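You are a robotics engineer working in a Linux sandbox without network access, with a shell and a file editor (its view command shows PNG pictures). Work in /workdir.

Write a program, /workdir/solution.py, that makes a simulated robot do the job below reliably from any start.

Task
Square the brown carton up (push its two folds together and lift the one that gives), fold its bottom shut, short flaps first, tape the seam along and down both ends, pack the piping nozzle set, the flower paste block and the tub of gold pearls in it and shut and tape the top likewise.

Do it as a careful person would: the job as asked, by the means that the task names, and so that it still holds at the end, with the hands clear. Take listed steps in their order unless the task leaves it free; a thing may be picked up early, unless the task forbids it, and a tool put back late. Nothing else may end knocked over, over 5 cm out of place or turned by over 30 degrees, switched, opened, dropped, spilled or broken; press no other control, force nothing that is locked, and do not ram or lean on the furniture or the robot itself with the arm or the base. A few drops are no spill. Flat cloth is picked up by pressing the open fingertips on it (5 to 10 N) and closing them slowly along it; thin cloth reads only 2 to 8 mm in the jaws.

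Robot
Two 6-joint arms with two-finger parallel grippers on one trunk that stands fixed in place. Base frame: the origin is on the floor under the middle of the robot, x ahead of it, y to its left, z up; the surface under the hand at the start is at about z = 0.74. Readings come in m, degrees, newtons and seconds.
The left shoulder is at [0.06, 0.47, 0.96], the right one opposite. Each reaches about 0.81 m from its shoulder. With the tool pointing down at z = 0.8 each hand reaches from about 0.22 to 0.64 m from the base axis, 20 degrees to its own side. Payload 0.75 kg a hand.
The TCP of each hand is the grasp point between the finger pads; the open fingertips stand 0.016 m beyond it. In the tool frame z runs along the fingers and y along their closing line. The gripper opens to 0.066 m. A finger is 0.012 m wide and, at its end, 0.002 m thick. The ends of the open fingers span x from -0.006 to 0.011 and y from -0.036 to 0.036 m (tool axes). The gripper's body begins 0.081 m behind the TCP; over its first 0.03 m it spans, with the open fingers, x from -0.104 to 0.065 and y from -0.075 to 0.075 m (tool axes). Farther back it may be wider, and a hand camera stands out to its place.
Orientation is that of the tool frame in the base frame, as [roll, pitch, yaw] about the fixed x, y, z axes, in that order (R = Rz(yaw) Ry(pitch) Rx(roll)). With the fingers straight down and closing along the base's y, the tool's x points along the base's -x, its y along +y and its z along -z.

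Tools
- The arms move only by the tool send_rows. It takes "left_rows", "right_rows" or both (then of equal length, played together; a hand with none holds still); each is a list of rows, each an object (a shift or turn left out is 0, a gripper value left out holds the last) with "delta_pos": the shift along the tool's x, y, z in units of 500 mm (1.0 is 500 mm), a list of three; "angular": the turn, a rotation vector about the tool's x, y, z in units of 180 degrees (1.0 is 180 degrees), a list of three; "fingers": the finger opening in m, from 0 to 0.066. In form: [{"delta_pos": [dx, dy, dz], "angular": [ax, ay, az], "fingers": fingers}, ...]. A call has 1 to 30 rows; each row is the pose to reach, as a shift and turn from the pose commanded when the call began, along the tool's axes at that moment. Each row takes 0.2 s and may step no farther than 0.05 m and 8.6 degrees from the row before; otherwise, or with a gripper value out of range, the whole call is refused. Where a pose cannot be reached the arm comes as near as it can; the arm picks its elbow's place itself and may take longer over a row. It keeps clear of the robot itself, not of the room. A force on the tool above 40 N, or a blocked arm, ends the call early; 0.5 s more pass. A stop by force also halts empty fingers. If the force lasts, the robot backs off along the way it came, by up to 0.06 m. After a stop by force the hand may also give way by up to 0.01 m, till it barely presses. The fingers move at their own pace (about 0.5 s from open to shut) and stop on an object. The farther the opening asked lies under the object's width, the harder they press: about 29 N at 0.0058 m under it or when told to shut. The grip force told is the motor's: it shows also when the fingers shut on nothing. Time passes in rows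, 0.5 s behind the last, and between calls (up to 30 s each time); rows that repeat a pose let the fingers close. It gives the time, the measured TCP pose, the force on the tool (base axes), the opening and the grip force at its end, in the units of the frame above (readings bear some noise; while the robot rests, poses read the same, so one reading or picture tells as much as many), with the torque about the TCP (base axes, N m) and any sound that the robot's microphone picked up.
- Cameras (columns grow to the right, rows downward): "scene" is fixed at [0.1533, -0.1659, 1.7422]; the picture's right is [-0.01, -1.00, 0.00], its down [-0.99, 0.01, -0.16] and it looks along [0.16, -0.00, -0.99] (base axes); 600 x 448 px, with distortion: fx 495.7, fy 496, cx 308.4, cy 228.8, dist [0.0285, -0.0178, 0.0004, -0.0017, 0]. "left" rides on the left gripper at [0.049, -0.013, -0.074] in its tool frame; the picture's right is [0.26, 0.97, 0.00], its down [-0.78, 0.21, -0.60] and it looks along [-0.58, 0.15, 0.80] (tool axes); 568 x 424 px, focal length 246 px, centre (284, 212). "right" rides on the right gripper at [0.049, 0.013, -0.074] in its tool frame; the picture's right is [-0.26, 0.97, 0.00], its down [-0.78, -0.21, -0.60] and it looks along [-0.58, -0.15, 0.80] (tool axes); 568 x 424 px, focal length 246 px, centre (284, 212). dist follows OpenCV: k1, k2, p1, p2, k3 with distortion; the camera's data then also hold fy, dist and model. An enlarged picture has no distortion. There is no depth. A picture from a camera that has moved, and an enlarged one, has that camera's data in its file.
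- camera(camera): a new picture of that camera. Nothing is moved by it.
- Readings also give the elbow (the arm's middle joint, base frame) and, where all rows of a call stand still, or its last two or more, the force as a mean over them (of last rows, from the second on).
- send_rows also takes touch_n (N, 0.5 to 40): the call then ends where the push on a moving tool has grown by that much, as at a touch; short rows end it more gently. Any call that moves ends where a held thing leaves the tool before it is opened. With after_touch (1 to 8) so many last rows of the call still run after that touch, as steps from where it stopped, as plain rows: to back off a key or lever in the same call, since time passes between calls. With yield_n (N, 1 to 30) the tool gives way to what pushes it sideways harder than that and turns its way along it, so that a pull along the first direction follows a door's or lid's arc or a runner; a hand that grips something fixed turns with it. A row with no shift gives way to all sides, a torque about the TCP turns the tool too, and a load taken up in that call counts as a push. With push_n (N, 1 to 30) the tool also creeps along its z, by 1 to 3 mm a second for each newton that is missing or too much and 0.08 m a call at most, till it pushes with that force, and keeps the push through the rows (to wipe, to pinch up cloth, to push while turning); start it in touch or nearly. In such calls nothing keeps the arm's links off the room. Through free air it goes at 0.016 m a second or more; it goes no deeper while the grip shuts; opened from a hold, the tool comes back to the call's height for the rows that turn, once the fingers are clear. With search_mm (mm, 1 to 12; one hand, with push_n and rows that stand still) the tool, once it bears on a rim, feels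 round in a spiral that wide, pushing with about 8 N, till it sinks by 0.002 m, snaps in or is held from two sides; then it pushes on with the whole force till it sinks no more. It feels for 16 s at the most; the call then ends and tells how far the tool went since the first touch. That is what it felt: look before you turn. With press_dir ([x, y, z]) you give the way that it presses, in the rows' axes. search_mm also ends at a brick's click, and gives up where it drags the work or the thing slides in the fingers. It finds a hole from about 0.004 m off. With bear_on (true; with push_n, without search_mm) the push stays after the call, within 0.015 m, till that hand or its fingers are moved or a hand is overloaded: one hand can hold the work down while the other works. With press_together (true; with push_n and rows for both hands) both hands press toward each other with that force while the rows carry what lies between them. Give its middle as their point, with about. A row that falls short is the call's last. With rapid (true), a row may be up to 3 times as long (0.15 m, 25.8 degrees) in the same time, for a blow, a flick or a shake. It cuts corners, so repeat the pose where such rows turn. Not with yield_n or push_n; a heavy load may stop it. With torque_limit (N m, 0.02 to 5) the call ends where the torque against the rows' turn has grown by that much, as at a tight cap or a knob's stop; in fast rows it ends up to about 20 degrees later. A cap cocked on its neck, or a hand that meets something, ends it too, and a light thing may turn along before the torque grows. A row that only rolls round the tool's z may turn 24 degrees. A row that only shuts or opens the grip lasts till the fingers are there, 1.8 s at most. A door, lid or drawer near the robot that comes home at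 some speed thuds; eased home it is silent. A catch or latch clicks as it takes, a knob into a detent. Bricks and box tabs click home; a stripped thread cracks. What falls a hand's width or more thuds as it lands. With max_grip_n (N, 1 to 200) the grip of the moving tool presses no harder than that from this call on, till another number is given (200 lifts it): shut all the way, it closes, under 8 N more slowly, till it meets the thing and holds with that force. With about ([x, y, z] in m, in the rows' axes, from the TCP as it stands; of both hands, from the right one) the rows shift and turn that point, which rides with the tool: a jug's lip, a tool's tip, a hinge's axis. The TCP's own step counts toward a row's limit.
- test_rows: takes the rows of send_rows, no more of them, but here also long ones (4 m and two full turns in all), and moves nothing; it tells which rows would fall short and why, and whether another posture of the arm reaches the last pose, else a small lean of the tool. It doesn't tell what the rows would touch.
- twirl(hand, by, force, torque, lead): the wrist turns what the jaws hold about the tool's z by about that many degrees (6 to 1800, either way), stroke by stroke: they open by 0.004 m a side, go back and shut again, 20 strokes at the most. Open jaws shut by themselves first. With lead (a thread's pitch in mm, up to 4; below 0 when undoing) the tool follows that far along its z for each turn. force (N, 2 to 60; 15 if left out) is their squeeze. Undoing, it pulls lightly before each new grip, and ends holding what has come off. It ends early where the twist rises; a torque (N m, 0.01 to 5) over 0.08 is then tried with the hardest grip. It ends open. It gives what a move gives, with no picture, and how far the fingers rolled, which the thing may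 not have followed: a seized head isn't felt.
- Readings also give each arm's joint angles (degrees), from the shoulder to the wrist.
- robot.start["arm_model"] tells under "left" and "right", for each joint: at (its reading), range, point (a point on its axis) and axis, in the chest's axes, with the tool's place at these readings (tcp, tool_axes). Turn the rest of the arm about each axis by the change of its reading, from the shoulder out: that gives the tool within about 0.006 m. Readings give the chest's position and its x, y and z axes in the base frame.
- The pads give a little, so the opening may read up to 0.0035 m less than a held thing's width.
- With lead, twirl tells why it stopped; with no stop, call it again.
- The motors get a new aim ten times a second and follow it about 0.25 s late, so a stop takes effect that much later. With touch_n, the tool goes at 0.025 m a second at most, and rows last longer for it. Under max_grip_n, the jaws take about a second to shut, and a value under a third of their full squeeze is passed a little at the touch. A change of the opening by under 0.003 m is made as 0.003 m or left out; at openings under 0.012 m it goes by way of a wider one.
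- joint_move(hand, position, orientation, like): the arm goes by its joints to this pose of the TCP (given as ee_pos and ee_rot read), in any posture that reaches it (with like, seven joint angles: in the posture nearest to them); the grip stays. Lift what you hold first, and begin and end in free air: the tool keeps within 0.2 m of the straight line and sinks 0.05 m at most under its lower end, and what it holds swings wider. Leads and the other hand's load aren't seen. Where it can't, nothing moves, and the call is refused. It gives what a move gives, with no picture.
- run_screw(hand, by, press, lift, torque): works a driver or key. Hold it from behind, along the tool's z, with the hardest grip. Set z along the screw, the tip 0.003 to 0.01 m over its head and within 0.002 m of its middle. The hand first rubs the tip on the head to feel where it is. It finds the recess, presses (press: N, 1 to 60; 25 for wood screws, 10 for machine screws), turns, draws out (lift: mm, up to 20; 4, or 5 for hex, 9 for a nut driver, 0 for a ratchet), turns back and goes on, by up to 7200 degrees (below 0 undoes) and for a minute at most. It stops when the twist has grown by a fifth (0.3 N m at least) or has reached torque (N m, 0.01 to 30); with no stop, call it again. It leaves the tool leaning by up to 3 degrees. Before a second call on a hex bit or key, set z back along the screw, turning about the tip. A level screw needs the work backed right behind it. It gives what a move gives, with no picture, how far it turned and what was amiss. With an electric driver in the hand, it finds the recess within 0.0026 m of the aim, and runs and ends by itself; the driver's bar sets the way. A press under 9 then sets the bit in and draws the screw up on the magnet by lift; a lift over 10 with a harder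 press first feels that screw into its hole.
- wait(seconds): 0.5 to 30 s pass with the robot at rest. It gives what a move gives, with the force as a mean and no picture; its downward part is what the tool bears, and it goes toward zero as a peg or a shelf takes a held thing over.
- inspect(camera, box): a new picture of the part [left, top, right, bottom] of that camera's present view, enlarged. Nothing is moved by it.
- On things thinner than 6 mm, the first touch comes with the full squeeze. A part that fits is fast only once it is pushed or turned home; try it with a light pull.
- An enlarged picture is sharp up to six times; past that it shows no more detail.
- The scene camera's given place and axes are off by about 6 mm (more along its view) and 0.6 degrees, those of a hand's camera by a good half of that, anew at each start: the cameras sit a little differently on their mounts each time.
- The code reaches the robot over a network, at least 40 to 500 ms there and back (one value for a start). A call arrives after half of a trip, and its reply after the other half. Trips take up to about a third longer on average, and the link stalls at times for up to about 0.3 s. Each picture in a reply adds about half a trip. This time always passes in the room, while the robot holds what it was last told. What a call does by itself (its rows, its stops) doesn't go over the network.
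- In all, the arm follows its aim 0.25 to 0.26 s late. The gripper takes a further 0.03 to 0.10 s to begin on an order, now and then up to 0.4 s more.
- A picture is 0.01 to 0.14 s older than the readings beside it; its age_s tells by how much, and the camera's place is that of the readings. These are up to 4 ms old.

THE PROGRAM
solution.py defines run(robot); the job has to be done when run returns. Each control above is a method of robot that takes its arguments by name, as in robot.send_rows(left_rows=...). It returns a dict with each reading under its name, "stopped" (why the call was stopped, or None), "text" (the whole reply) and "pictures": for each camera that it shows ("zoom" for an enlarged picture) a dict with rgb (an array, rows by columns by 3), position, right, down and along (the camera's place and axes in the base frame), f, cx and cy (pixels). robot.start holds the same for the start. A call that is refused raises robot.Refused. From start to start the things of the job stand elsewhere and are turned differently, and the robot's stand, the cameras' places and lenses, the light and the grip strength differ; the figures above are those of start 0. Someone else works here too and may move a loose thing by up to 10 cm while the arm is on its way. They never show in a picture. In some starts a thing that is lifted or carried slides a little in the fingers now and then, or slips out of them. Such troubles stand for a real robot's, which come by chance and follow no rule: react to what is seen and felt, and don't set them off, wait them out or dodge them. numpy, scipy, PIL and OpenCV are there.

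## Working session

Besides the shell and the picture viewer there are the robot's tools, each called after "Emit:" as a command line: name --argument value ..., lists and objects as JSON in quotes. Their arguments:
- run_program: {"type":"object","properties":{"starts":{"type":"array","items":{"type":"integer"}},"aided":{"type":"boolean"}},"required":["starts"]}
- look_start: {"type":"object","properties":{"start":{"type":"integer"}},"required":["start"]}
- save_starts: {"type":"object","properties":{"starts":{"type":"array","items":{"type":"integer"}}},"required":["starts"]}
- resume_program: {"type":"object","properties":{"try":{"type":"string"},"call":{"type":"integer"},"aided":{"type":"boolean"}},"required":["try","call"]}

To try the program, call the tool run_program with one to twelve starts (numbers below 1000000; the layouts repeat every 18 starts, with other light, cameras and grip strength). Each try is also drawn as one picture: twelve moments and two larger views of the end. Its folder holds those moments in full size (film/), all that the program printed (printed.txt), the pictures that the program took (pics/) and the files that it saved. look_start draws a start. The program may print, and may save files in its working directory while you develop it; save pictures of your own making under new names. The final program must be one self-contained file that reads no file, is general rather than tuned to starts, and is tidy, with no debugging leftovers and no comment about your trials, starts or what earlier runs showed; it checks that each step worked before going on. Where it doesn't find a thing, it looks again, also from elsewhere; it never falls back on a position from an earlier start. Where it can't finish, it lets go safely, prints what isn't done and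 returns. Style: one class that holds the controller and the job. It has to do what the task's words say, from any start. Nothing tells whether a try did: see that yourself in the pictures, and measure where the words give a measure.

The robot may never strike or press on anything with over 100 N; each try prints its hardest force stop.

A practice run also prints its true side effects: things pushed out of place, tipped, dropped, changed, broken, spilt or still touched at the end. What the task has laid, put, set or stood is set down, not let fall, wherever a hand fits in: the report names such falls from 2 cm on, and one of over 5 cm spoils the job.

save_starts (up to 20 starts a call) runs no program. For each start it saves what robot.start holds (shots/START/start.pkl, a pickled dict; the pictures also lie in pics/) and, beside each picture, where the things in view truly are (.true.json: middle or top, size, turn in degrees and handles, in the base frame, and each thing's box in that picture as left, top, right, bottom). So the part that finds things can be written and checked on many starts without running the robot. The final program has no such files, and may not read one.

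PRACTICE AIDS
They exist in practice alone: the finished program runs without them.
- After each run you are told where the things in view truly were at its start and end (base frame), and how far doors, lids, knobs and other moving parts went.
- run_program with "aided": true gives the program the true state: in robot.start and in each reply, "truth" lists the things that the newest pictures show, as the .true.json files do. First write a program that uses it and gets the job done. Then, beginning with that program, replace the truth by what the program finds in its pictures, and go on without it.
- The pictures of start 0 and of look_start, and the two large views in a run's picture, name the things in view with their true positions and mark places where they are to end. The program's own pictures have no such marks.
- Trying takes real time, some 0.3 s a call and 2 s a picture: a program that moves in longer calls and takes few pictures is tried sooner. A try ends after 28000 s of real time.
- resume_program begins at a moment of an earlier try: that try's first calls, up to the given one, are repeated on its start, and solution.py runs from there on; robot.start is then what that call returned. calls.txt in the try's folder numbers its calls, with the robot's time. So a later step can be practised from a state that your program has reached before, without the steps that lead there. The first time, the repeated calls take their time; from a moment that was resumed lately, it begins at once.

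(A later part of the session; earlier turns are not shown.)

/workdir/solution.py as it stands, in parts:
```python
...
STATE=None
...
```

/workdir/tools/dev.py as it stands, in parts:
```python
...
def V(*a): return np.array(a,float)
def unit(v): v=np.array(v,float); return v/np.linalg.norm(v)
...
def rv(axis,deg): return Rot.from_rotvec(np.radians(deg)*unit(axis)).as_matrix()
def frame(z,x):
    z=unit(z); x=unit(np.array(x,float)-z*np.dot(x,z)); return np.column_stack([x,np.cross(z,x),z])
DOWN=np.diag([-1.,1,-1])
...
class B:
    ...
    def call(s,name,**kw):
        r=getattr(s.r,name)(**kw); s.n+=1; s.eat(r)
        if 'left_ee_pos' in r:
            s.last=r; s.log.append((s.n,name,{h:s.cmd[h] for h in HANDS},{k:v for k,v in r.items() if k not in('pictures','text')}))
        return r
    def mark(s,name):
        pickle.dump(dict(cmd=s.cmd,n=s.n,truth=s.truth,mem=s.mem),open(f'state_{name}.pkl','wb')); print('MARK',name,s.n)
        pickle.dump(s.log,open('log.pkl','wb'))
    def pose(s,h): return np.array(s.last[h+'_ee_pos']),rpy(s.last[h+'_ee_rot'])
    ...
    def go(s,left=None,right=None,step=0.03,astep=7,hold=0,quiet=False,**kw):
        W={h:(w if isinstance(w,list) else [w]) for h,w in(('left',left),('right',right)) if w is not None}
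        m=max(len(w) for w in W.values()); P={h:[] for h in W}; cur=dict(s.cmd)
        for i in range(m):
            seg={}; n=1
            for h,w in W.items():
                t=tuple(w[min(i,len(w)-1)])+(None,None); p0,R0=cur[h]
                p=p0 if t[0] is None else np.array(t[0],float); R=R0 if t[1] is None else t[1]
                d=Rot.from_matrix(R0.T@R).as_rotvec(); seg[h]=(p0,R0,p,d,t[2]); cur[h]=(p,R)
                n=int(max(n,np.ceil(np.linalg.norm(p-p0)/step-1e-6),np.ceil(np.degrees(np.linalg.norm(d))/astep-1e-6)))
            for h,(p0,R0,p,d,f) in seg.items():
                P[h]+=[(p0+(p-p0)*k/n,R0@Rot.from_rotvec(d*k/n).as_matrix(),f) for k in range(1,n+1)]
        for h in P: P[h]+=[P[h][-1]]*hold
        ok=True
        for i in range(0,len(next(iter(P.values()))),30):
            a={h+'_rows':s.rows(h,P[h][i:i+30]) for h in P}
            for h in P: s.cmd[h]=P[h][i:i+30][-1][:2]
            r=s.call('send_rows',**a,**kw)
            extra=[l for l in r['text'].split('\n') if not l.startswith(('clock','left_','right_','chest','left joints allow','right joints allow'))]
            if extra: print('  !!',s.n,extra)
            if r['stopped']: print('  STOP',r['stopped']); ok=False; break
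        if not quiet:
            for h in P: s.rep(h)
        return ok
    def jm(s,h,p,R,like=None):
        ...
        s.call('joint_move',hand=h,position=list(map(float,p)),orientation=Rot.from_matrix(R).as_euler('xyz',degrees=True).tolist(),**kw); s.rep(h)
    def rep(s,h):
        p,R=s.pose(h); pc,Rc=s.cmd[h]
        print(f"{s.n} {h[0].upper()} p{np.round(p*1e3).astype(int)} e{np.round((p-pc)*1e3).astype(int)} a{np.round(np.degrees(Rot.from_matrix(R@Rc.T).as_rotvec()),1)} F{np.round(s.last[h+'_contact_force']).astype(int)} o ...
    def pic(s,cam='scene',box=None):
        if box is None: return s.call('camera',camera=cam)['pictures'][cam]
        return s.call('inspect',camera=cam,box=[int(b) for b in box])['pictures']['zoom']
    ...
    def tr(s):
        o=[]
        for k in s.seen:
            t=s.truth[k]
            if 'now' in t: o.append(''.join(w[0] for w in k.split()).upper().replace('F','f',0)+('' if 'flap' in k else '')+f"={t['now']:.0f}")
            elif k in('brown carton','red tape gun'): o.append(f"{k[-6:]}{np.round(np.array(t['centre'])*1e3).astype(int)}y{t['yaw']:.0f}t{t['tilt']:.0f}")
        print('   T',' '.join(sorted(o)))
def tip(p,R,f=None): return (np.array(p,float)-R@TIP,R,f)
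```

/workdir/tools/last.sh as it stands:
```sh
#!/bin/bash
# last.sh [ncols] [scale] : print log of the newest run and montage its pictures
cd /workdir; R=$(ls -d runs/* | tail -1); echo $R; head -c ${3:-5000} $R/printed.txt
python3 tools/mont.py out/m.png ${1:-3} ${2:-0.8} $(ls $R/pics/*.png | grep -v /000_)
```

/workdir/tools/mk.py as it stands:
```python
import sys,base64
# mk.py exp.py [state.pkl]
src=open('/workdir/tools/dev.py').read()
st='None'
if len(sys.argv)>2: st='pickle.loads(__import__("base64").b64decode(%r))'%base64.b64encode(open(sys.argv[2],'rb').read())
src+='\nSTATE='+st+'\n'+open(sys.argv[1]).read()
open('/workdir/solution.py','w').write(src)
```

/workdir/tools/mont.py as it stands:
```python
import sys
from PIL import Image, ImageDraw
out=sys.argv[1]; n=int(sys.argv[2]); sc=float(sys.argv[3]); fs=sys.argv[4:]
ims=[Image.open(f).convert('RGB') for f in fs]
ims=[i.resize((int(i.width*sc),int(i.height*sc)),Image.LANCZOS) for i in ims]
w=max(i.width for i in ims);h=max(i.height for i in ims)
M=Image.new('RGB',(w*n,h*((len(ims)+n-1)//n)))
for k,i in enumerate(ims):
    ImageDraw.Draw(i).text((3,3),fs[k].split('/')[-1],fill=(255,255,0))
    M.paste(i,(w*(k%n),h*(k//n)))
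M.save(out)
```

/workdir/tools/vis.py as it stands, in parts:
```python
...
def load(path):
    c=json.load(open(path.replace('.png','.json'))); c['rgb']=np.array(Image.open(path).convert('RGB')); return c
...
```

View /workdir/out/m.png

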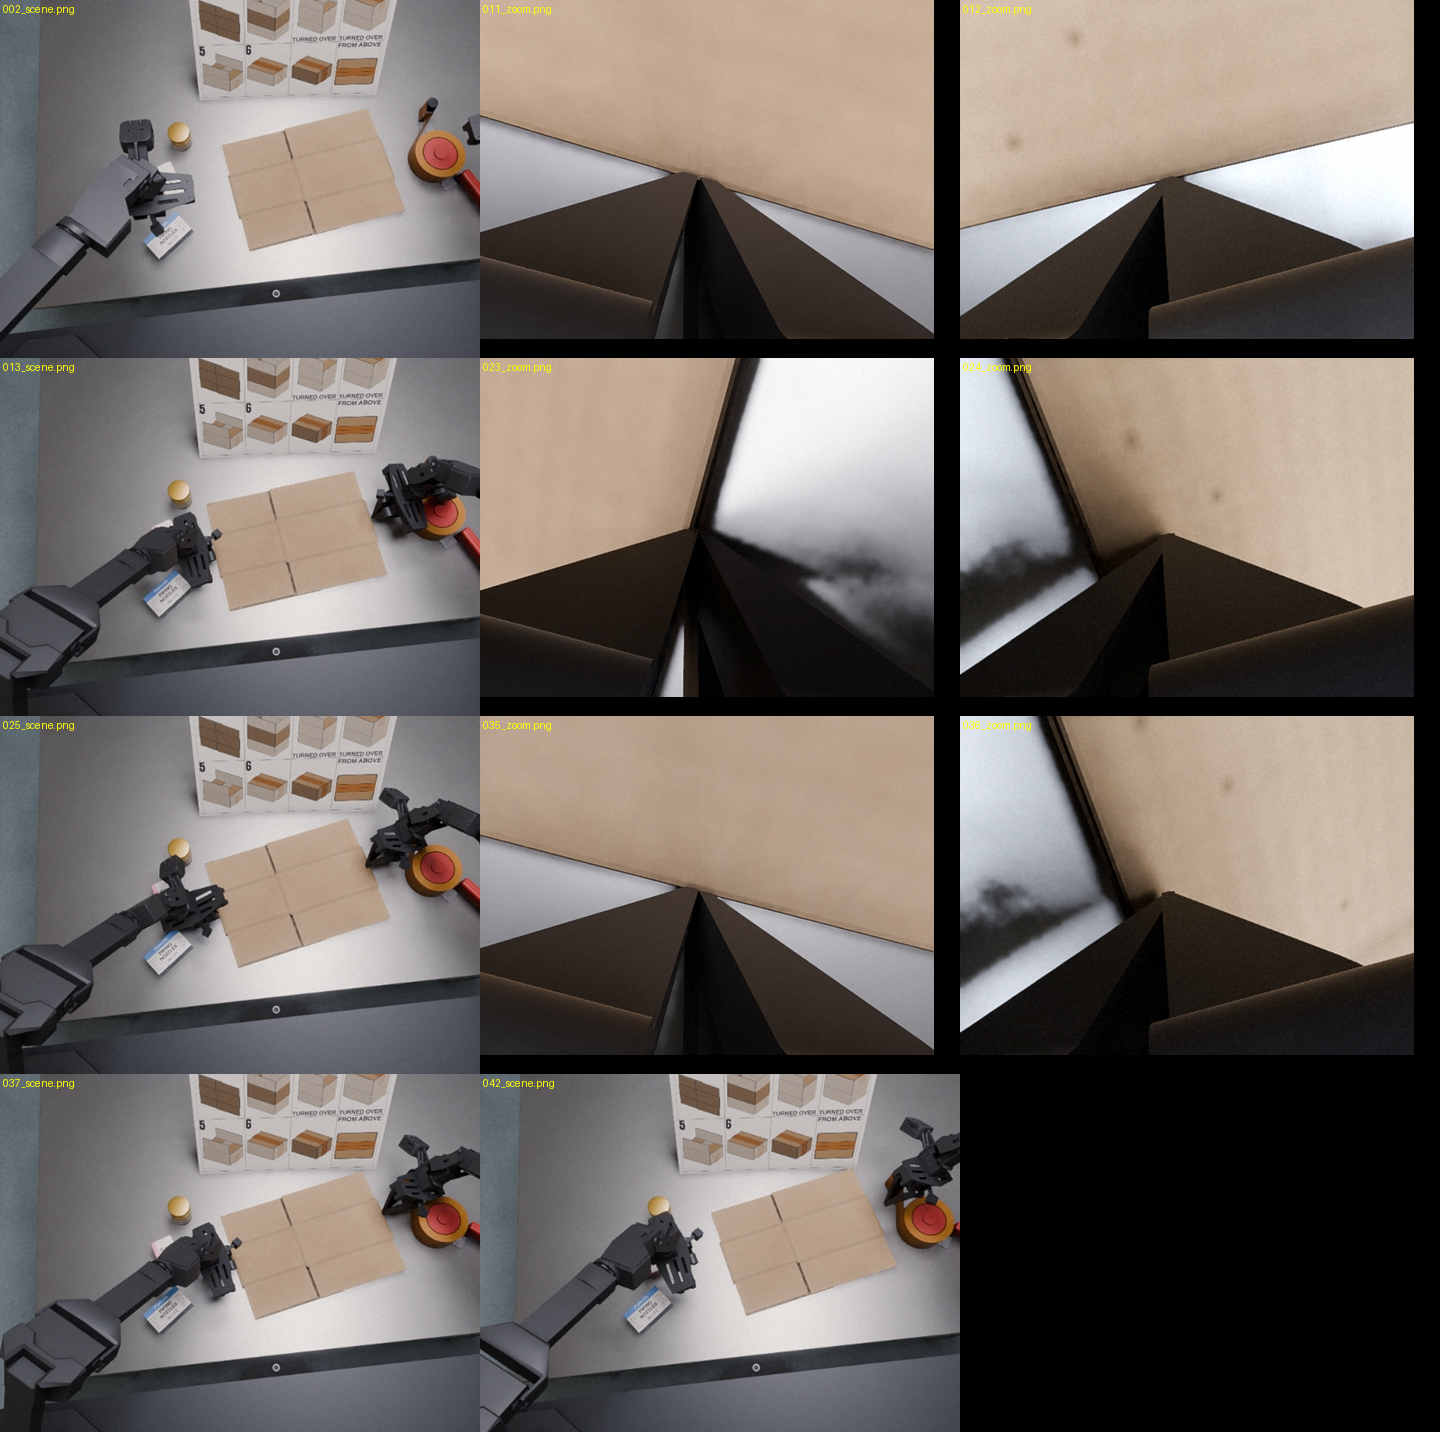

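```bash
cd /workdir; cat > tools/kin.py <<'EOF'
import numpy as np
from scipy.spatial.transform import Rotation as Rot
def _r(ax,a):
    c,s=np.cos(a),np.sin(a)
    return np.array([[c,-s,0],[s,c,0],[0,0,1]]) if ax=='z' else np.array([[c,0,s],[0,1,0],[-s,0,c]])
UP,OFF,FORE,HAND=0.30594,np.radians(11.31),0.3,0.1997
QLO=np.radians([-175,-104,2,-175,-105,-175]); QHI=np.radians([175,70,178,175,126,175])
def fk(h,q):
    """q: six angles (rad) as read. returns tcp, R, joint points, joint axes"""
    m=-1 if h=='left' else 1
    S=np.array([0.06,-0.47*m,0.96]); A=_r('z',m*q[0])
    E=S+A@_r('y',q[1]+OFF)[:,2]*UP; B=A@_r('y',q[1]+q[2]); W=E+B[:,2]*FORE
    C=B@_r('z',m*q[3]); D=C@_r('y',q[4]); R=D@_r('z',m*q[5])
    return W+R[:,2]*HAND,R,np.array([S,S,E,W,W,W]),np.array([[0,0,m],A[:,1],A[:,1],m*B[:,2],C[:,1],m*D[:,2]])
def jac(h,q):
    p,R,P,A=fk(h,q); return np.vstack([np.cross(A,p-P).T,A.T])
def ik(h,p,R,near=None):
    m=-1 if h=='left' else 1
    w=np.asarray(p)-R[:,2]*HAND-np.array([0.06,-0.47*m,0.96]); r=np.hypot(w[0],w[1]); d=np.linalg.norm(w)
    if d>UP+FORE-1e-4: return None
    q0=m*np.arctan2(w[1],w[0]); a=np.arctan2(r,w[2])
    u=a-np.arccos((UP**2+d*d-FORE**2)/(2*UP*d)); f=a+np.arccos((FORE**2+d*d-UP**2)/(2*FORE*d))
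    M=(_r('z',m*q0)@_r('y',f)).T@R; sols=[]
    for s in(1,-1):
        q4=s*np.arccos(np.clip(M[2,2],-1,1)); q3=np.arctan2(s*M[1,2],s*M[0,2]); q5=np.arctan2(s*M[2,1],-s*M[2,0])
        sols.append(np.array([q0,u-OFF,f-u+OFF,m*q3,q4,m*q5]))
    if near is None: return sols[0]
    for s in sols: s[[3,5]]+=2*np.pi*np.round((near-s)[[3,5]]/(2*np.pi))
    return min(sols,key=lambda s:np.abs(s-near).sum())
EOF
python3 - <<'EOF'
import sys,pickle; sys.path.insert(0,'tools')
from kin import *
np.set_printoptions(precision=3,suppress=True,linewidth=200)
D=[]
for run,nmax in(('003',0),('004_start6',99),('005_start15',6)):
    if not nmax: continue
    for n,name,cmd,r in pickle.load(open(f'runs/{run}/log.pkl','rb')):
        if n>nmax: break
        for h in('left','right'):
            q=np.radians(np.delete(r[h+'_joint angles'],2)); p,R,_,_=fk(h,q)
            Rm=Rot.from_euler('xyz',r[h+'_ee_rot'],degrees=True).as_matrix()
            qm=ik(h,r[h+'_ee_pos'],Rm,q); qc=ik(h,*cmd[h],q)
            tau=-jac(h,qm).T@np.r_[r[h+'_contact_force'],r[h+'_wrist_torque']]
            D.append(np.r_[qc-qm,tau])
            if n in(1,18): print(h,(p-r[h+'_ee_pos'])*1e3,np.degrees(Rot.from_matrix(R@Rm.T).as_rotvec()),np.degrees(qc-qm),tau)
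D=np.array(D)
for j in range(6):
    k=np.polyfit(D[:,j],D[:,6+j],1); print(j,k,np.std(D[:,6+j]-np.polyval(k,D[:,j])),np.degrees(D[:,j]).round(1).min(),np.degrees(D[:,j]).round(1).max())
EOF
```

```text
left [ 0.201  0.05  -0.514] [ 0.023  0.084 -0.036] [ 0.082  0.445 -0.714 -0.071 -0.114  0.067] [-0.504 -0.487 -2.43   0.229 -2.061  0.045]
right [0.283 0.41  0.257] [0.052 0.04  0.147] [ 0.074  0.478 -0.018 -0.673 -0.346  0.209] [-0.131  0.602  0.043 -0.012 -0.36   0.038]
left [ 0.062  0.058 -0.429] [-0.018  0.01  -0.051] [ 3.746  0.761  0.643  1.304 -0.123 -4.35 ] [ 6.671  7.948  2.59   0.974  0.945 -0.584]
right [-0.28   0.033 -0.557] [0.02  0.103 0.056] [ 7.258 -0.585 -0.651  1.994 -0.195  1.218] [ 8.16  -0.494 -2.089  3.555 -0.577  0.063]
left [ 0.515 -0.352  0.016] [-0.08  0.06  0.1 ] [ 0.226  0.222  0.688  0.106 -0.61   0.29 ] [ 0.127  0.965  0.788  0.02  -0.115 -0.01 ]
right [ 0.105 -0.318  0.196] [-0.007  0.048 -0.006] [-0.218 -0.881  0.358 -0.291 -0.229 -0.414] [-0.03  -0.047  1.991 -0.001  1.241  0.009]
0 [72.002  0.08 ] 0.6824183045191591 -0.6 7.3
1 [76.998  1.215] 2.0641652698879973 -1.3 0.9
2 [164.642  -0.69 ] 1.133249187157341 -0.7 1.4
3 [41.756  0.469] 0.6431558932467132 -0.9 2.0
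4 [28.761  0.023] 1.2832397092893115 -1.0 0.2
5 [ 4.895 -0.004] 0.0753512437981617 -4.4 1.2
```

```bash
cd /workdir; python3 - <<'EOF'
s=open('tools/dev.py').read()
s=s.replace("""extra=[l for l in r['text'].split('\\n') if not l.startswith(('clock',""","""extra=[l for l in r['text'].split('\\n') if not l.startswith(('stops so far','stopped','clock',""")
s=s.replace("""if r['stopped']: print('  STOP',r['stopped']); ok=False; break""","""if r['stopped']:
                print('  STOP',r['stopped']); ok=False
                for h in P: s.cmd[h]=s.pose(h)
                break""")
s=s.replace("""    def rep(s,h):""","""    def q(s,h): return np.radians(np.delete(s.last[h+'_joint angles'],2))
    def ff(s,h,t,F):
        q=ik(h,t[0],t[1],s.q(h)); q=q+jac(h,q)[:3].T@np.array(F,float)/KP
        return fk(h,q)[:2]+tuple(t[2:])
    def rep(s,h):""")
s=s.replace("""            if 'now' in t: o.append""","""            if 'now' in t and (abs(t['now'])<0.5 or k in('back wall','right wall') and 'left wall' in s.seen): continue
            if 'now' in t: o.append""").replace("{t['now']:.0f}","{t['now']:.1f}")
s+="KP=V(70,265,227,40,37,8)\n"
open('tools/dev.py','w').write(s)
s=open('tools/mk.py').read()
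s=s.replace("src=open('/workdir/tools/dev.py').read()","src=open('/workdir/tools/kin.py').read()+open('/workdir/tools/dev.py').read()")
open('tools/mk.py','w').write(s)
EOF
cat > exp/e3.py <<'EOF'
def run(robot):
    b=B(robot,STATE)
    def geo():
        t=b.truth['brown carton']; a=np.radians(t['yaw']+180); c=V(*t['centre'][:2],0.74); u=V(np.cos(a),np.sin(a),0); return c,u,np.cross(u,Z)
    b.go(left=(V(0.35,0.25,0.95),DOWN,0),right=(V(0.4,-0.35,0.95),DOWN,0),quiet=True); b.pic()
    c,u,v=geo()
    def RT(s,t,side):
        z=rv(v,-s*t)@-Z
        return frame(z,-s*u) if side=='x' else frame(z,-v)
    b.go(right=[tip(V(0.42,-0.26,0.85),DOWN),tip(V(0.42,-0.26,0.765),DOWN),tip(V(0.42,-0.45,0.765),DOWN),tip(V(0.42,-0.42,0.88),DOWN)],step=0.02,quiet=True); b.tr()
    b.mark('a')
    for (sl,tl,sr,tr) in [('x',18,'x',44),('x',22,'x',36)]:
        c,u,v=geo(); Lf=c+0.105*u; Rf=c-0.255*u
        RL,RR=RT(1,tl,sl),RT(-1,tr,sr)
        hl,hr=0.006*np.sin(np.radians(tl)),0.006*np.sin(np.radians(tr))
        b.go(left=tip(Lf+0.015*u+0.1*Z,RL),right=tip(Rf-0.015*u+0.1*Z,RR),quiet=True)
        b.go(left=tip(Lf+0.012*u+(hl-0.003)*Z,RL),right=tip(Rf-0.012*u+(hr-0.003)*Z,RR),step=0.02)
        for F in (3,10,18,26,34):
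            b.go(left=b.ff('left',tip(Lf+0.005*u+hl*Z,RL),-F*u),right=b.ff('right',tip(Rf-0.005*u+hr*Z,RR),F*u),step=0.005); b.tr()
            if F==10: b.pic('left',[234,100,334,175]); b.pic('right',[234,100,334,175]); b.pic()
            if b.truth['left wall']['now']>4: break
        if b.truth['left wall']['now']>4: break
        b.go(left=[tip(Lf+0.015*u+hl*Z,RL),tip(Lf+0.015*u+0.1*Z,RL)],right=[tip(Rf-0.015*u+hr*Z,RR),tip(Rf-0.015*u+0.1*Z,RR)],step=0.02,quiet=True)
    b.pic()
    b.mark('b')
EOF
python3 tools/mk.py exp/e3.py
```

```text
(no output)
```

Emit:
run_program --starts '[15]' --aided true

```text
start 15: the program ran to its end; ended at 44 s after 26 calls; force stops 0; side effects: kit gun was pushed out of place; picture: runs/006_start15/film.png
truly, at the start (base frame, m): brown carton middle [0.429, 0.009, 0.742], turned -82.0 degrees; piping nozzle set middle [0.338, 0.259, 0.76], turned -52.0 degrees; brown carton inside top [0.385, 0.002, 0.818], turned -82.0 degrees; flower paste block middle [0.457, 0.253, 0.757], turned 19.0 degrees; tub of gold pearls middle [0.557, 0.218, 0.772], turned -65.0 degrees; brown carton back bottom flap middle [0.363, -0.153, 0.751], turned to 0.0 degrees (shut 90.0, open 0.0); brown carton back wall middle [0.451, -0.14, 0.751], turned to 178.0 degrees (shut 90.0, open 0.0); brown carton front bottom flap middle [0.341, -0.004, 0.742], turned to 0.0 degrees (shut 90.0, open 0.0); brown carton left bottom flap middle [0.34, 0.026, 0.748], turned to 0.0 degrees (shut 90.0, open 0.0); brown carton left wall middle [0.424, 0.038, 0.748], turned to 2.0 degrees (shut 90.0, open 0.0); brown carton back top flap middle [0.539, -0.127, 0.751], turned to 0.0 degrees (shut 90.0, open 0.0); brown carton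 front top flap middle [0.517, 0.022, 0.742], turned to 0.0 degrees (shut 90.0, open 0.0); brown carton left top flap middle [0.508, 0.051, 0.748], turned to 0.0 degrees (shut 90.0, open 0.0); red tape gun middle [0.421, -0.368, 0.769], turned 25.0 degrees; carton leaflet middle [0.738, -0.047, 0.873], turned -94.0 degrees
truly, at the end (base frame, m): brown carton middle [0.45, -0.084, 0.742], turned -75.0 degrees; piping nozzle set middle [0.338, 0.259, 0.76], turned -52.0 degrees; brown carton inside top [0.408, -0.096, 0.818], turned -75.0 degrees; flower paste block middle [0.457, 0.253, 0.757], turned 19.0 degrees; tub of gold pearls middle [0.557, 0.218, 0.772], turned -65.0 degrees; brown carton right wall middle [0.498, -0.258, 0.744], turned to 2.0 degrees (shut 90.0, open 0.0); brown carton back wall middle [0.49, -0.229, 0.751], turned to 178.0 degrees (shut 90.0, open 0.0); brown carton back bottom flap middle [0.405, -0.252, 0.751], turned to 0.0 degrees (shut 90.0, open 0.0); brown carton back top flap middle [0.576, -0.205, 0.751], turned to 0.0 degrees (shut 90.0, open 0.0); brown carton left wall middle [0.442, -0.055, 0.748], turned to 2.0 degrees (shut 90.0, open 0.0); brown carton left bottom flap middle [0.361, -0.078, 0.748], turned to 0.0 degrees (shut 90.0, open 0.0); brown carton left top flap middle [0.524, -0.033, 0.748], turned to 0.0 degrees (shut 90.0, open 0.0); brown carton front bottom flap middle [0.365, -0.108, 0.742], turned to 0.0 degrees (shut 90.0, open 0.0); red tape gun middle [0.444, -0.529, 0.769], turned 38.0 degrees; brown carton front top flap middle [0.536, -0.061, 0.742], turned to 0.1 degrees (shut 90.0, open 0.0); carton leaflet middle [0.739, -0.047, 0.873], turned -94.0 degrees
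truly, parts that move: brown carton back bottom flap turns from 90 (shut) to 0 (open) degrees: 0 at the start, 0 to 0 on the way, 0 at the end; brown carton back wall turns from 90 (shut) to 0 (open) degrees: 178 at the start, 178 to 178 on the way, 178 at the end; brown carton front bottom flap turns from 90 (shut) to 0 (open) degrees: 0 at the start, 0 to 0 on the way, 0 at the end; brown carton left bottom flap turns from 90 (shut) to 0 (open) degrees: 0 at the start, 0 to 0 on the way, 0 at the end; brown carton left wall turns from 90 (shut) to 0 (open) degrees: 2 at the start, 2 to 2 on the way, 2 at the end; brown carton back top flap turns from 90 (shut) to 0 (open) degrees: 0 at the start, 0 to 0 on the way, 0 at the end; brown carton front top flap turns from 90 (shut) to 0 (open) degrees: 0 at the start, 0 to 0.1 on the way, 0.1 at the end; brown carton left top flap turns from 90 (shut) to 0 (open) degrees: 0 at the start, 0 to 0 on the way, 0 at the end
[ 39  38  96  22  33 121]
7 R p[ 464 -258  756] e[ 13 -25  -3] a[-0.3  0.  -3.2] F[  0 -12   0] o0.0 q[10 44 99 60 56 48]
   T LW=2.0 carton[429   9 742]y-82t0 pe gun[ 444 -529  769]y38t0
11 L p[422 127 759] e[ 22  43 -12] a[3.1 1.5 3.5] F[-5 24  3] o0.0 q[ 39  38  96  22  32 121]
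11 R p[ 464 -259  757] e[ 27 -48  -6] a[-1.1 -0.5 -5.7] F[  3 -22   0] o0.0 q[ 9 44 99 60 56 48]
   T LW=2.0 carton[431   8 742]y-82t0 pe gun[ 444 -529  769]y38t0
  STOP stopped in row 4 (right hand): the arm was blocked (hand on something outside); the commanded pose is now the measured one
12 L p[424 127 759] e[0 0 0] a[0. 0. 0.] F[-1  2  0] o0.0 q[ 39  38  96  22  32 121]
12 R p[ 463 -258  758] e[0 0 0] a[0. 0. 0.] F[-3 -1  1] o0.0 q[ 9 44 99 60 57 48]
   T LW=2.0 carton[432   8 742]y-83t0 pe gun[ 444 -529  769]y38t0
13 L p[381  52 775] e[ -3   5 -10] a[1.3 1.  0.1] F[-1  2 -3] o0.0 q[ 48  38  94  26  29 121]
13 R p[ 407 -172  766] e[ 1 -4 -4] a[-0.7  0.1 -0.5] F[-2 -1  0] o0.0 q[21 44 99 63 59 48]
   T LW=2.0 carton[420 -29 742]y-75t0 pe gun[ 444 -529  769]y38t0
16 L p[387  87 759] e[1 1 6] a[-0.1  0.2  0.1] F[-1  2  3] o0.0 q[ 45  38  99  24  26 131]
16 R p[ 498 -304  754] e[ 0 -2  2] a[-0.2  0.1 -0.5] F[-6 -1  4] o0.0 q[ 6 46 88 42 60 55]
17 L p[389  81 760] e[1 7 1] a[0.7 0.3 0.1] F[-7  9  2] o0.0 q[ 46  38  98  23  26 132]
17 R p[ 496 -296  754] e[  5 -11  -2] a[-0.5 -0.4 -1.1] F[ 2 -3  0] o0.0 q[ 8 46 88 42 60 55]
   T LW=2.0 carton[421 -35 743]y-74t1 pe gun[ 444 -529  769]y38t0
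18 L p[393  80 761] e[ 6 19 -5] a[1.8 1.2 1.2] F[-8 17  5] o0.0 q[ 46  38  97  23  26 133]
18 R p[ 495 -294  756] e[ 16 -33  -2] a[-1.1 -0.7 -3.8] F[ 2 -8  1] o0.0 q[ 7 46 88 43 61 55]
   T LW=2.0 carton[424 -36 743]y-75t1 pe gun[ 444 -529  769]y38t0
22 L p[386  56 769] e[ 1 10 -6] a[1.  0.7 0.4] F[-2  2 -2] o0.0 q[ 48  38  96  25  23 132]
22 R p[ 474 -249  760] e[ 10 -13  -1] a[-0.8 -0.8 -1.5] F[1 2 0] o0.0 q[13 46 88 44 62 55]
   T LW=2.0 carton[423 -49 743]y-74t1 pe gun[ 444 -529  769]y38t0
23 L p[380  36 777] e[-3  5 -7] a[1.2 0.8 0.1] F[-1  1 -1] o0.0 q[ 50  38  95  25  22 133]
23 R p[ 451 -213  763] e[ 3 -2 -1] a[-0.5 -0.7 -0.3] F[-1  0  0] o0.0 q[17 46 88 46 63 55]
   T LW=2.0 carton[417 -40 742]y-74t0 pe gun[ 444 -529  769]y38t0
24 L p[376  22 783] e[ -3   6 -10] a[ 1.4  1.  -0.1] F[ 0 -1 -3] o0.0 q[ 52  38  95  26  20 133]
24 R p[ 434 -190  766] e[ 4 -2 -1] a[-0.3 -0.7 -0.5] F[-1  0  1] o0.0 q[20 46 88 48 64 55]
   T LW=2.0 carton[417 -40 742]y-74t0 pe gun[ 444 -529  769]y38t0
MARK b 26
```

```bash
cd /workdir; tools/last.sh 4 0.6 900
```

```text
runs/006_start15
   T LW=2.0 carton[429   9 742]y-82t0 pe gun[ 444 -529  769]y38t0
MARK a 3
5 L p[415 134 759] e[3 2 5] a[ 0.3 -0.2  0.1] F[-4  4  9] o0.0 q[ 39  38  98  22  34 120]
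5 R p[ 466 -266  753] e[-2  2  2] a[0.6 0.5 0.2] F[-5 -1  3] o0.0 q[ 9 44 99 59 55 48]
6 L p[418 130 759] e[ 7 11  0] a[0.6 0.3 1. ] F[-4  8  3] o0.0 q[ 39  38  96  22  34 120]
6 R p[ 465 -258  754] e[ 2 -5 -1] a[ 0.5  0.2 -0.5] F[ 1 -5  1] o0.0 q[10 44 99 59 55 48]
   T LW=2.0 carton[428  10 742]y-82t0 pe gun[ 444 -529  769]y38t0
7 L p[419 128 759] e[13 26 -5] a[1.9 0.9 2. ] F[-6 16  3] o0.0 q[ 39  38  96  22  33 121]
7 R p[ 464 -258  756] e[ 13 -25  -3] a[-0.3  0.  -3.2] F[  0 -12   0] o0.0 q[10 44 99 60 56 48]
   T LW=2.0 carton[429   9 742]y-82t0 pe gun[ 444 -529  769]y38t0
11 L p[422 127 759] e[ 22  43 -12] a[3.1 1.5 3.5] F[-5 24  3] o0.0 q[ 39  38  96  22  32 121]
11 R p[ 464 -259  757] e[ 27 -48  -6] a[-1.1 -0.5 -5.7] 
```

View /workdir/out/m.png

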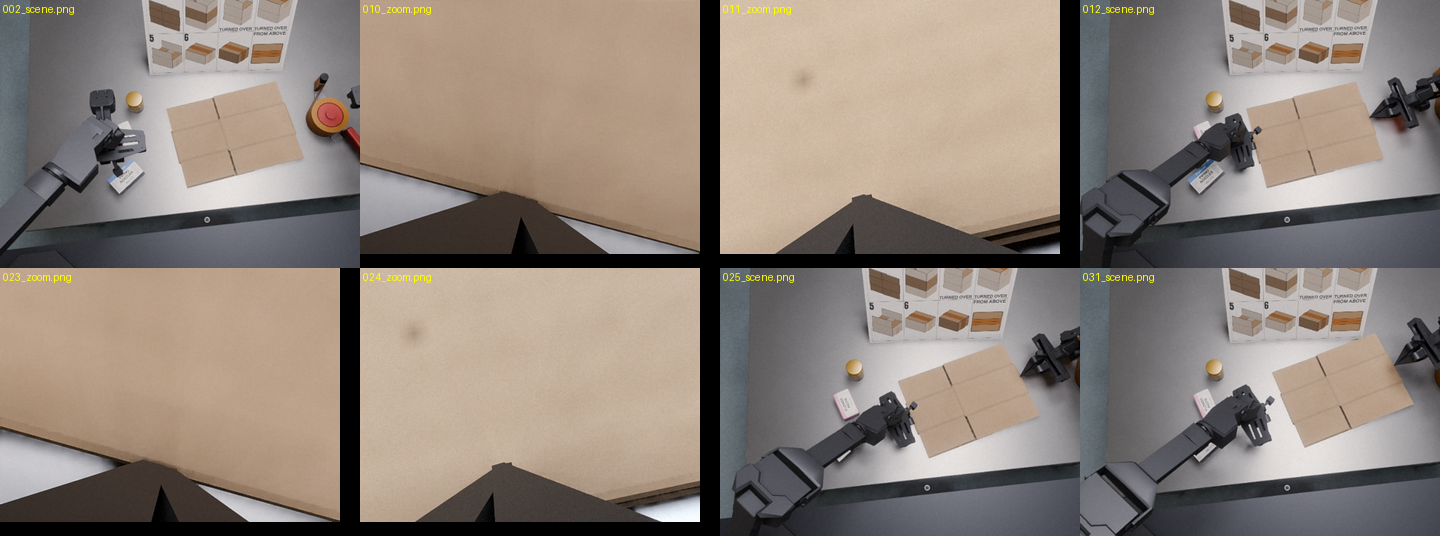

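```bash
cd /workdir; cat > exp/e4.py <<'EOF'
def run(robot):
    b=B(robot,STATE)
    def geo():
        t=b.truth['brown carton']; a=np.radians(t['yaw']+180); c=V(*t['centre'][:2],0.74); u=V(np.cos(a),np.sin(a),0); return c,u,np.cross(u,Z)
    c,u,v=geo()
    def RT(s,t,side):
        z=rv(v,-s*t)@-Z
        return frame(z,-s*u) if side=='x' else frame(z,-v)
    Lf=c+0.105*u; R=RT(1,15,'x')
    b.go(left=[tip(Lf+0.02*u+0.1*Z,R,0.06),tip(Lf+0.02*u,R),tip(Lf-0.07*u,R),tip(Lf-0.05*u+0.1*Z,R,0)],step=0.02,quiet=True)
    b.mark('a')
    for (sl,tl,sr,tr,hr) in [('y',42,'y',28,0.001),('y',42,'y',28,0.006)]:
        c,u,v=geo(); Lf=c+0.105*u; Rf=c-0.255*u
        RL,RR=RT(1,tl,sl),RT(-1,tr,sr); hl=0.001
        b.go(left=tip(Lf+0.015*u+0.1*Z,RL),right=tip(Rf-0.015*u+0.1*Z,RR),quiet=True)
        b.go(left=tip(Lf+0.008*u+(hl-0.003)*Z,RL),right=tip(Rf-0.008*u+(hr-0.003)*Z,RR),step=0.02)
        for F in (3,10,18):
            b.go(left=b.ff('left',tip(Lf+0.003*u+(hl-0.003)*Z,RL),-F*u),right=b.ff('right',tip(Rf-0.003*u+(hr-0.002)*Z,RR),F*u),step=0.005,quiet=F<18); b.tr()
            if F==10: b.pic('left',[234,100,334,175]); b.pic('right',[234,100,334,175])
            if b.truth['left wall']['now']>4: break
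        if b.truth['left wall']['now']>4: break
        for dz in (0.015,0.03):
            b.go(right=b.ff('right',tip(Rf-0.003*u+dz*Z,RR),F*u),step=0.005); b.tr()
        if b.truth['left wall']['now']>4: break
        b.go(right=b.ff('right',tip(Rf-0.003*u+hr*Z,RR),F*u),step=0.005,quiet=True)
        b.go(left=[tip(Lf+0.025*u+hl*Z,RL),tip(Lf+0.025*u+0.1*Z,RL)],right=[tip(Rf-0.025*u+hr*Z,RR),tip(Rf-0.025*u+0.1*Z,RR)],step=0.01,quiet=True)
    b.pic()
    b.mark('b')
EOF
python3 tools/mk.py exp/e4.py runs/006_start15/state_a.pkl
```

```text
(no output)
```

Emit:
resume_program --try "006_start15" --call 3 --aided true

```text
start 15: the program ran to its end; ended at 30 s after 11 calls; force stops 4, the hardest at 40 N; side effects: kit gun was pushed out of place; kit carton is still touched; kit carton right is still touched; kit carton back is still touched; picture: runs/007_start15/film.png
truly, at the start (base frame, m): brown carton middle [0.429, 0.009, 0.742], turned -82.0 degrees; piping nozzle set middle [0.338, 0.259, 0.76], turned -52.0 degrees; brown carton inside top [0.385, 0.002, 0.818], turned -82.0 degrees; flower paste block middle [0.457, 0.253, 0.757], turned 19.0 degrees; tub of gold pearls middle [0.557, 0.218, 0.772], turned -65.0 degrees; brown carton back bottom flap middle [0.363, -0.153, 0.751], turned to 0.0 degrees (shut 90.0, open 0.0); brown carton back wall middle [0.451, -0.14, 0.751], turned to 178.0 degrees (shut 90.0, open 0.0); brown carton front bottom flap middle [0.341, -0.004, 0.742], turned to 0.0 degrees (shut 90.0, open 0.0); brown carton left bottom flap middle [0.34, 0.026, 0.748], turned to 0.0 degrees (shut 90.0, open 0.0); brown carton left wall middle [0.424, 0.038, 0.748], turned to 2.0 degrees (shut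 90.0, open 0.0); brown carton back top flap middle [0.539, -0.127, 0.751], turned to 0.0 degrees (shut 90.0, open 0.0); brown carton front top flap middle [0.517, 0.022, 0.742], turned to 0.0 degrees (shut 90.0, open 0.0); brown carton left top flap middle [0.508, 0.051, 0.748], turned to 0.0 degrees (shut 90.0, open 0.0); red tape gun middle [0.421, -0.368, 0.769], turned 25.0 degrees; carton leaflet middle [0.738, -0.047, 0.873], turned -94.0 degrees
truly, at the end (base frame, m): brown carton middle [0.436, 0.001, 0.742], turned -81.0 degrees; piping nozzle set middle [0.338, 0.259, 0.76], turned -52.0 degrees; brown carton inside top [0.392, -0.006, 0.819], turned -81.0 degrees; flower paste block middle [0.457, 0.253, 0.757], turned 19.0 degrees; tub of gold pearls middle [0.557, 0.218, 0.772], turned -65.0 degrees; brown carton left wall middle [0.431, 0.032, 0.759], turned to 10.3 degrees (shut 90.0, open 0.0); brown carton right wall middle [0.464, -0.176, 0.755], turned to 10.3 degrees (shut 90.0, open 0.0); brown carton left bottom flap middle [0.348, 0.019, 0.759], turned to 0.0 degrees (shut 90.0, open 0.0); brown carton left top flap middle [0.515, 0.045, 0.759], turned to 0.0 degrees (shut 90.0, open 0.0); brown carton back wall middle [0.459, -0.145, 0.772], turned to 169.7 degrees (shut 90.0, open 0.0); brown carton right bottom flap middle [0.38, -0.189, 0.755], turned to -0.0 degrees (shut 90.0, open 0.0); brown carton front bottom flap middle [0.348, -0.013, 0.742], turned to 0.0 degrees (shut 90.0, open 0.0); brown carton front top flap middle [0.524, 0.015, 0.742], turned to 0.1 degrees (shut 90.0, open 0.0); brown carton back top flap middle [0.547, -0.131, 0.772], turned to 0.0 degrees (shut 90.0, open 0.0); brown carton back bottom flap middle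 [0.371, -0.158, 0.772], turned to 0.0 degrees (shut 90.0, open 0.0); red tape gun middle [0.444, -0.529, 0.769], turned 38.0 degrees
truly, parts that move: brown carton back bottom flap turns from 90 (shut) to 0 (open) degrees: 0 at the start, 0 to 0 on the way, 0 at the end; brown carton back wall turns from 90 (shut) to 0 (open) degrees: 178 at the start, 169.7 to 178 on the way, 169.7 at the end; brown carton front bottom flap turns from 90 (shut) to 0 (open) degrees: 0 at the start, 0 to 0 on the way, 0 at the end; brown carton left bottom flap turns from 90 (shut) to 0 (open) degrees: 0 at the start, 0 to 0 on the way, 0 at the end; brown carton left wall turns from 90 (shut) to 0 (open) degrees: 2 at the start, 2 to 10.3 on the way, 10.3 at the end; brown carton back top flap turns from 90 (shut) to 0 (open) degrees: 0 at the start, 0 to 0 on the way, 0 at the end; brown carton front top flap turns from 90 (shut) to 0 (open) degrees: 0 at the start, 0 to 0.1 on the way, 0.1 at the end; brown carton left top flap turns from 90 (shut) to 0 (open) degrees: 0 at the start, 0 to 0 on the way, 0 at the end
  STOP stopped in row 25 (left hand): the force on the tool passed its limit at 40 N (the readings are from after the stop); the commanded pose is now the measured one
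MARK a 4
  STOP stopped in row 6 (left hand): the force on the tool passed its limit at 40 N (the readings are from after the stop); the commanded pose is now the measured one
6 L p[413 110 776] e[0 0 0] a[0. 0. 0.] F[0 0 1] o59.2 q[ 35  36 109  88  28 -31]
6 R p[ 480 -279  757] e[0 0 0] a[0. 0. 0.] F[ 2  1 -4] o0.0 q[ 12  41  94  38  52 -24]
  STOP stopped in row 5 (left hand): the force on the tool passed its limit at 40 N (the readings are from after the stop); the commanded pose is now the measured one
   T LW=2.0 carton[433 -14 742]y-79t0 pe gun[ 444 -529  769]y38t0
   T LW=2.0 carton[433  -4 742]y-79t0 pe gun[ 444 -529  769]y38t0
  STOP stopped in row 6 (left hand): the force on the tool passed its limit at 40 N (the readings are from after the stop); the commanded pose is now the measured one
11 L p[423  94 777] e[0 0 0] a[0. 0. 0.] F[-2  2  3] o59.4 q[ 35  38 106  91  29 -35]
11 R p[ 479 -267  758] e[0 0 0] a[0. 0. 0.] F[-1 -2  0] o0.0 q[ 14  41  94  38  52 -24]
   T LW=2.0 carton[433  -5 742]y-79t0 pe gun[ 444 -529  769]y38t0
12 R p[ 475 -261  764] e[ 19 -42 -11] a[-1.7  0.1 -4.8] F[  5 -13  -4] o0.0 q[ 14  41  94  38  53 -22]
   T LW=4.5 carton[436   0 742]y-81t0 pe gun[ 444 -529  769]y38t0
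13 R p[ 475 -259  779] e[ 19 -40 -11] a[-1.6  0.  -4.7] F[  6 -12  -4] o0.0 q[ 15  39  94  38  54 -21]
   T LW=10.3 carton[436   1 742]y-81t0 pe gun[ 444 -529  769]y38t0
MARK b 14
```

```bash
cd /workdir; tools/last.sh 3 0.6 1
```

```text
runs/007_start15
 
```

View /workdir/out/m.png

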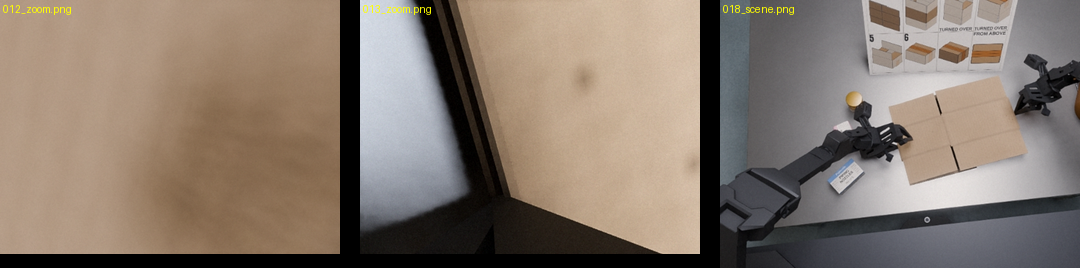

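```bash
cd /workdir
cat > exp/e5.py <<'EOF'
def run(robot):
    b=B(robot,STATE)
    def geo():
        t=b.truth['brown carton']; a=np.radians(t['yaw']+180); c=V(*t['centre'][:2],0.74); u=V(np.cos(a),np.sin(a),0); return c,u,np.cross(u,Z)
    c,u,v=geo(); Lf=c+0.105*u; H=c-0.105*u+0.0035*Z
    def RT(s,t): return frame(rv(v,-s*t)@-Z,-v)
    def arc(ph,pre=0.0): a=np.radians(ph); return H+(0.15-pre)*(-np.cos(a)*u+np.sin(a)*Z)
    def RP(ph,F,out=0):
        d=unit(Lf-arc(ph)); return b.ff('right',tip(arc(ph)-(0.005+out)*u-0.006*Z,RT(-1,max(5,28-ph*0.35))),F*d)
    b.go(right=RP(20,8),step=0.005); b.tr()
    p,R=b.cmd['left']; t=p+R@V(0,0.03,0)
    b.go(left=[(t-R@V(0,f/2,0)+0.002*u,R,f) for f in np.linspace(0.055,0.003,12)]); b.tr()
    for ph in(30,45,60):
        b.go(right=RP(ph,4),step=0.01); b.tr()
    b.pic(); b.mark('a')
    for o in (0.02,0.04,0.06):
        b.go(right=RP(60,0,o),step=0.01,quiet=True); b.tr()
    b.call('wait',seconds=3); b.tr()
    ph=b.truth['left wall']['now']
    b.go(right=[RP(ph,0,0.02),RP(ph,2)]+[RP(p,4) for p in np.arange(ph+10,91,10)]+[RP(90,4)],step=0.01); b.tr()
    b.pic(); b.mark('b')
    b.call('wait',seconds=2); b.tr()
    for o in (0.03,0.06,0.09):
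        b.go(right=RP(90,0,o),step=0.01,quiet=True); b.tr()
    b.call('wait',seconds=5); b.tr()
    b.pic(); b.mark('c')
EOF
python3 tools/mk.py exp/e5.py runs/007_start15/state_b.pkl
```

```text
(no output)
```

Emit:
resume_program --try "007_start15" --call 14 --aided true

```text
start 15: the program ran to its end; ended at 67 s after 19 calls; force stops 4, the hardest at 40 N; side effects: kit gun was pushed out of place; kit carton left is still touched; picture: runs/008_start15/film.png
truly, at the start (base frame, m): brown carton middle [0.429, 0.009, 0.742], turned -82.0 degrees; piping nozzle set middle [0.338, 0.259, 0.76], turned -52.0 degrees; brown carton inside top [0.385, 0.002, 0.818], turned -82.0 degrees; flower paste block middle [0.457, 0.253, 0.757], turned 19.0 degrees; tub of gold pearls middle [0.557, 0.218, 0.772], turned -65.0 degrees; brown carton back bottom flap middle [0.363, -0.153, 0.751], turned to 0.0 degrees (shut 90.0, open 0.0); brown carton back wall middle [0.451, -0.14, 0.751], turned to 178.0 degrees (shut 90.0, open 0.0); brown carton front bottom flap middle [0.341, -0.004, 0.742], turned to 0.0 degrees (shut 90.0, open 0.0); brown carton left bottom flap middle [0.34, 0.026, 0.748], turned to 0.0 degrees (shut 90.0, open 0.0); brown carton left wall middle [0.424, 0.038, 0.748], turned to 2.0 degrees (shut 90.0, open 0.0); brown carton back top flap middle [0.539, -0.127, 0.751], turned to 0.0 degrees (shut 90.0, open 0.0); brown carton front top flap middle [0.517, 0.022, 0.742], turned to 0.0 degrees (shut 90.0, open 0.0); brown carton left top flap middle [0.508, 0.051, 0.748], turned to 0.0 degrees (shut 90.0, open 0.0); red tape gun middle [0.421, -0.368, 0.769], turned 25.0 degrees; carton leaflet middle [0.738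, -0.047, 0.873], turned -94.0 degrees
truly, at the end (base frame, m): brown carton middle [0.437, -0.008, 0.742], turned -81.0 degrees; piping nozzle set middle [0.338, 0.259, 0.76], turned -52.0 degrees; brown carton inside top [0.393, -0.015, 0.818], turned -81.0 degrees; flower paste block middle [0.458, 0.254, 0.757], turned 19.0 degrees; tub of gold pearls middle [0.557, 0.218, 0.772], turned -65.0 degrees; brown carton left wall middle [0.43, 0.039, 0.793], turned to 39.2 degrees (shut 90.0, open 0.0); brown carton back wall middle [0.455, -0.123, 0.84], turned to 140.8 degrees (shut 90.0, open 0.0); brown carton right wall middle [0.462, -0.171, 0.79], turned to 39.2 degrees (shut 90.0, open 0.0); brown carton left bottom flap middle [0.346, 0.026, 0.793], turned to 0.0 degrees (shut 90.0, open 0.0); brown carton left top flap middle [0.514, 0.052, 0.793], turned to 0.0 degrees (shut 90.0, open 0.0); brown carton back top flap middle [0.543, -0.11, 0.84], turned to 0.0 degrees (shut 90.0, open 0.0); brown carton back bottom flap middle [0.367, -0.136, 0.84], turned to 0.0 degrees (shut 90.0, open 0.0); brown carton right bottom flap middle [0.378, -0.183, 0.79], turned to -0.0 degrees (shut 90.0, open 0.0); brown carton front bottom flap middle [0.35, -0.022, 0.742], turned to 0.1 degrees (shut 90.0, open 0.0); brown carton front top flap middle [0.525, 0.005, 0.742], turned to 0.4 degrees (shut 90.0, open 0.0); carton leaflet middle [0.738, -0.047, 0.873], turned -94.0 degrees
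truly, parts that move: brown carton back bottom flap turns from 90 (shut) to 0 (open) degrees: 0 at the start, 0 to 0 on the way, 0 at the end; brown carton back wall turns from 90 (shut) to 0 (open) degrees: 178 at the start, 88 to 178 on the way, 140.8 at the end; brown carton front bottom flap turns from 90 (shut) to 0 (open) degrees: 0 at the start, 0 to 0.1 on the way, 0.1 at the end; brown carton left bottom flap turns from 90 (shut) to 0 (open) degrees: 0 at the start, 0 to 0 on the way, 0 at the end; brown carton left wall turns from 90 (shut) to 0 (open) degrees: 2 at the start, 2 to 92.1 on the way, 39.2 at the end; brown carton back top flap turns from 90 (shut) to 0 (open) degrees: 0 at the start, 0 to 0 on the way, 0 at the end; brown carton front top flap turns from 90 (shut) to 0 (open) degrees: 0 at the start, 0 to 0.5 on the way, 0.4 at the end; brown carton left top flap turns from 90 (shut) to 0 (open) degrees: 0 at the start, 0 to 0 on the way, 0 at the end
15 R p[ 476 -253  795] e[ 10 -26 -10] a[-0.9  0.7 -2.3] F[ 5 -8 -3] o0.0 q[19 35 94 28 52 -7]
   T LW=12.8 carton[437   1 744]y-81t1 pe gun[ 444 -529  769]y38t0
16 L p[428 123 761] e[10  7  4] a[ 0.3 -0.9  0.8] F[-3  6 10] o5.7 q[ 32  39 109  97  30 -44]
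   T FTF=0.5 LW=14.8 carton[438   3 743]y-82t0 pe gun[ 444 -529  769]y38t0
17 R p[ 476 -248  816] e[  5 -21 -12] a[-1.2  0.7 -1.8] F[ 2 -6  0] o0.0 q[21 33 92 21 54  0]
   T FTF=0.5 LW=9.5 carton[439   3 753]y-82t6 pe gun[ 444 -529  769]y38t0
18 R p[ 481 -238  847] e[ 15 -35 -12] a[-2.   0.5 -2.8] F[  3 -11  -3] o0.0 q[24 31 87 13 60 11]
   T FTF=0.5 LW=9.3 carton[440   5 761]y-81t11 pe gun[ 444 -529  769]y38t0
19 R p[ 471 -189  881] e[ 10 -18  -1] a[-0.9 -0.6 -1.7] F[-2 -7  2] o0.0 q[32 31 80  7 66 21]
   T FTF=0.5 LW=55.4 carton[441  -1 742]y-81t0 pe gun[ 444 -529  769]y38t0
MARK a 20
   T FTF=0.5 LW=46.0 carton[440  -1 744]y-81t2 pe gun[ 444 -529  769]y38t0
   T LW=16.3 carton[437  -4 742]y-80t0 pe gun[ 444 -529  769]y38t0
   T LW=16.3 carton[437  -5 742]y-80t0 pe gun[ 444 -529  769]y38t0
   T LW=16.3 carton[437  -5 742]y-80t0 pe gun[ 444 -529  769]y38t0
26 R p[ 455 -105  907] e[ 7 -7  6] a[ 0.2 -1.3 -0.9] F[-4 -6  4] o0.0 q[41 37 64  4 75 31]
   T LW=91.8 carton[438  -8 742]y-81t0 pe gun[ 444 -529  769]y38t0
MARK b 27
   T LW=92.1 carton[438  -8 742]y-81t0
   T LW=79.0 carton[438  -8 742]y-81t0
   T LW=66.1 carton[438  -8 742]y-81t0
   T LW=39.2 carton[437  -8 742]y-81t0
   T LW=39.2 carton[437  -8 742]y-81t0
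MARK c 33
```

```bash
cd /workdir; tools/last.sh 3 0.8 1
```

```text
runs/008_start15
1
```

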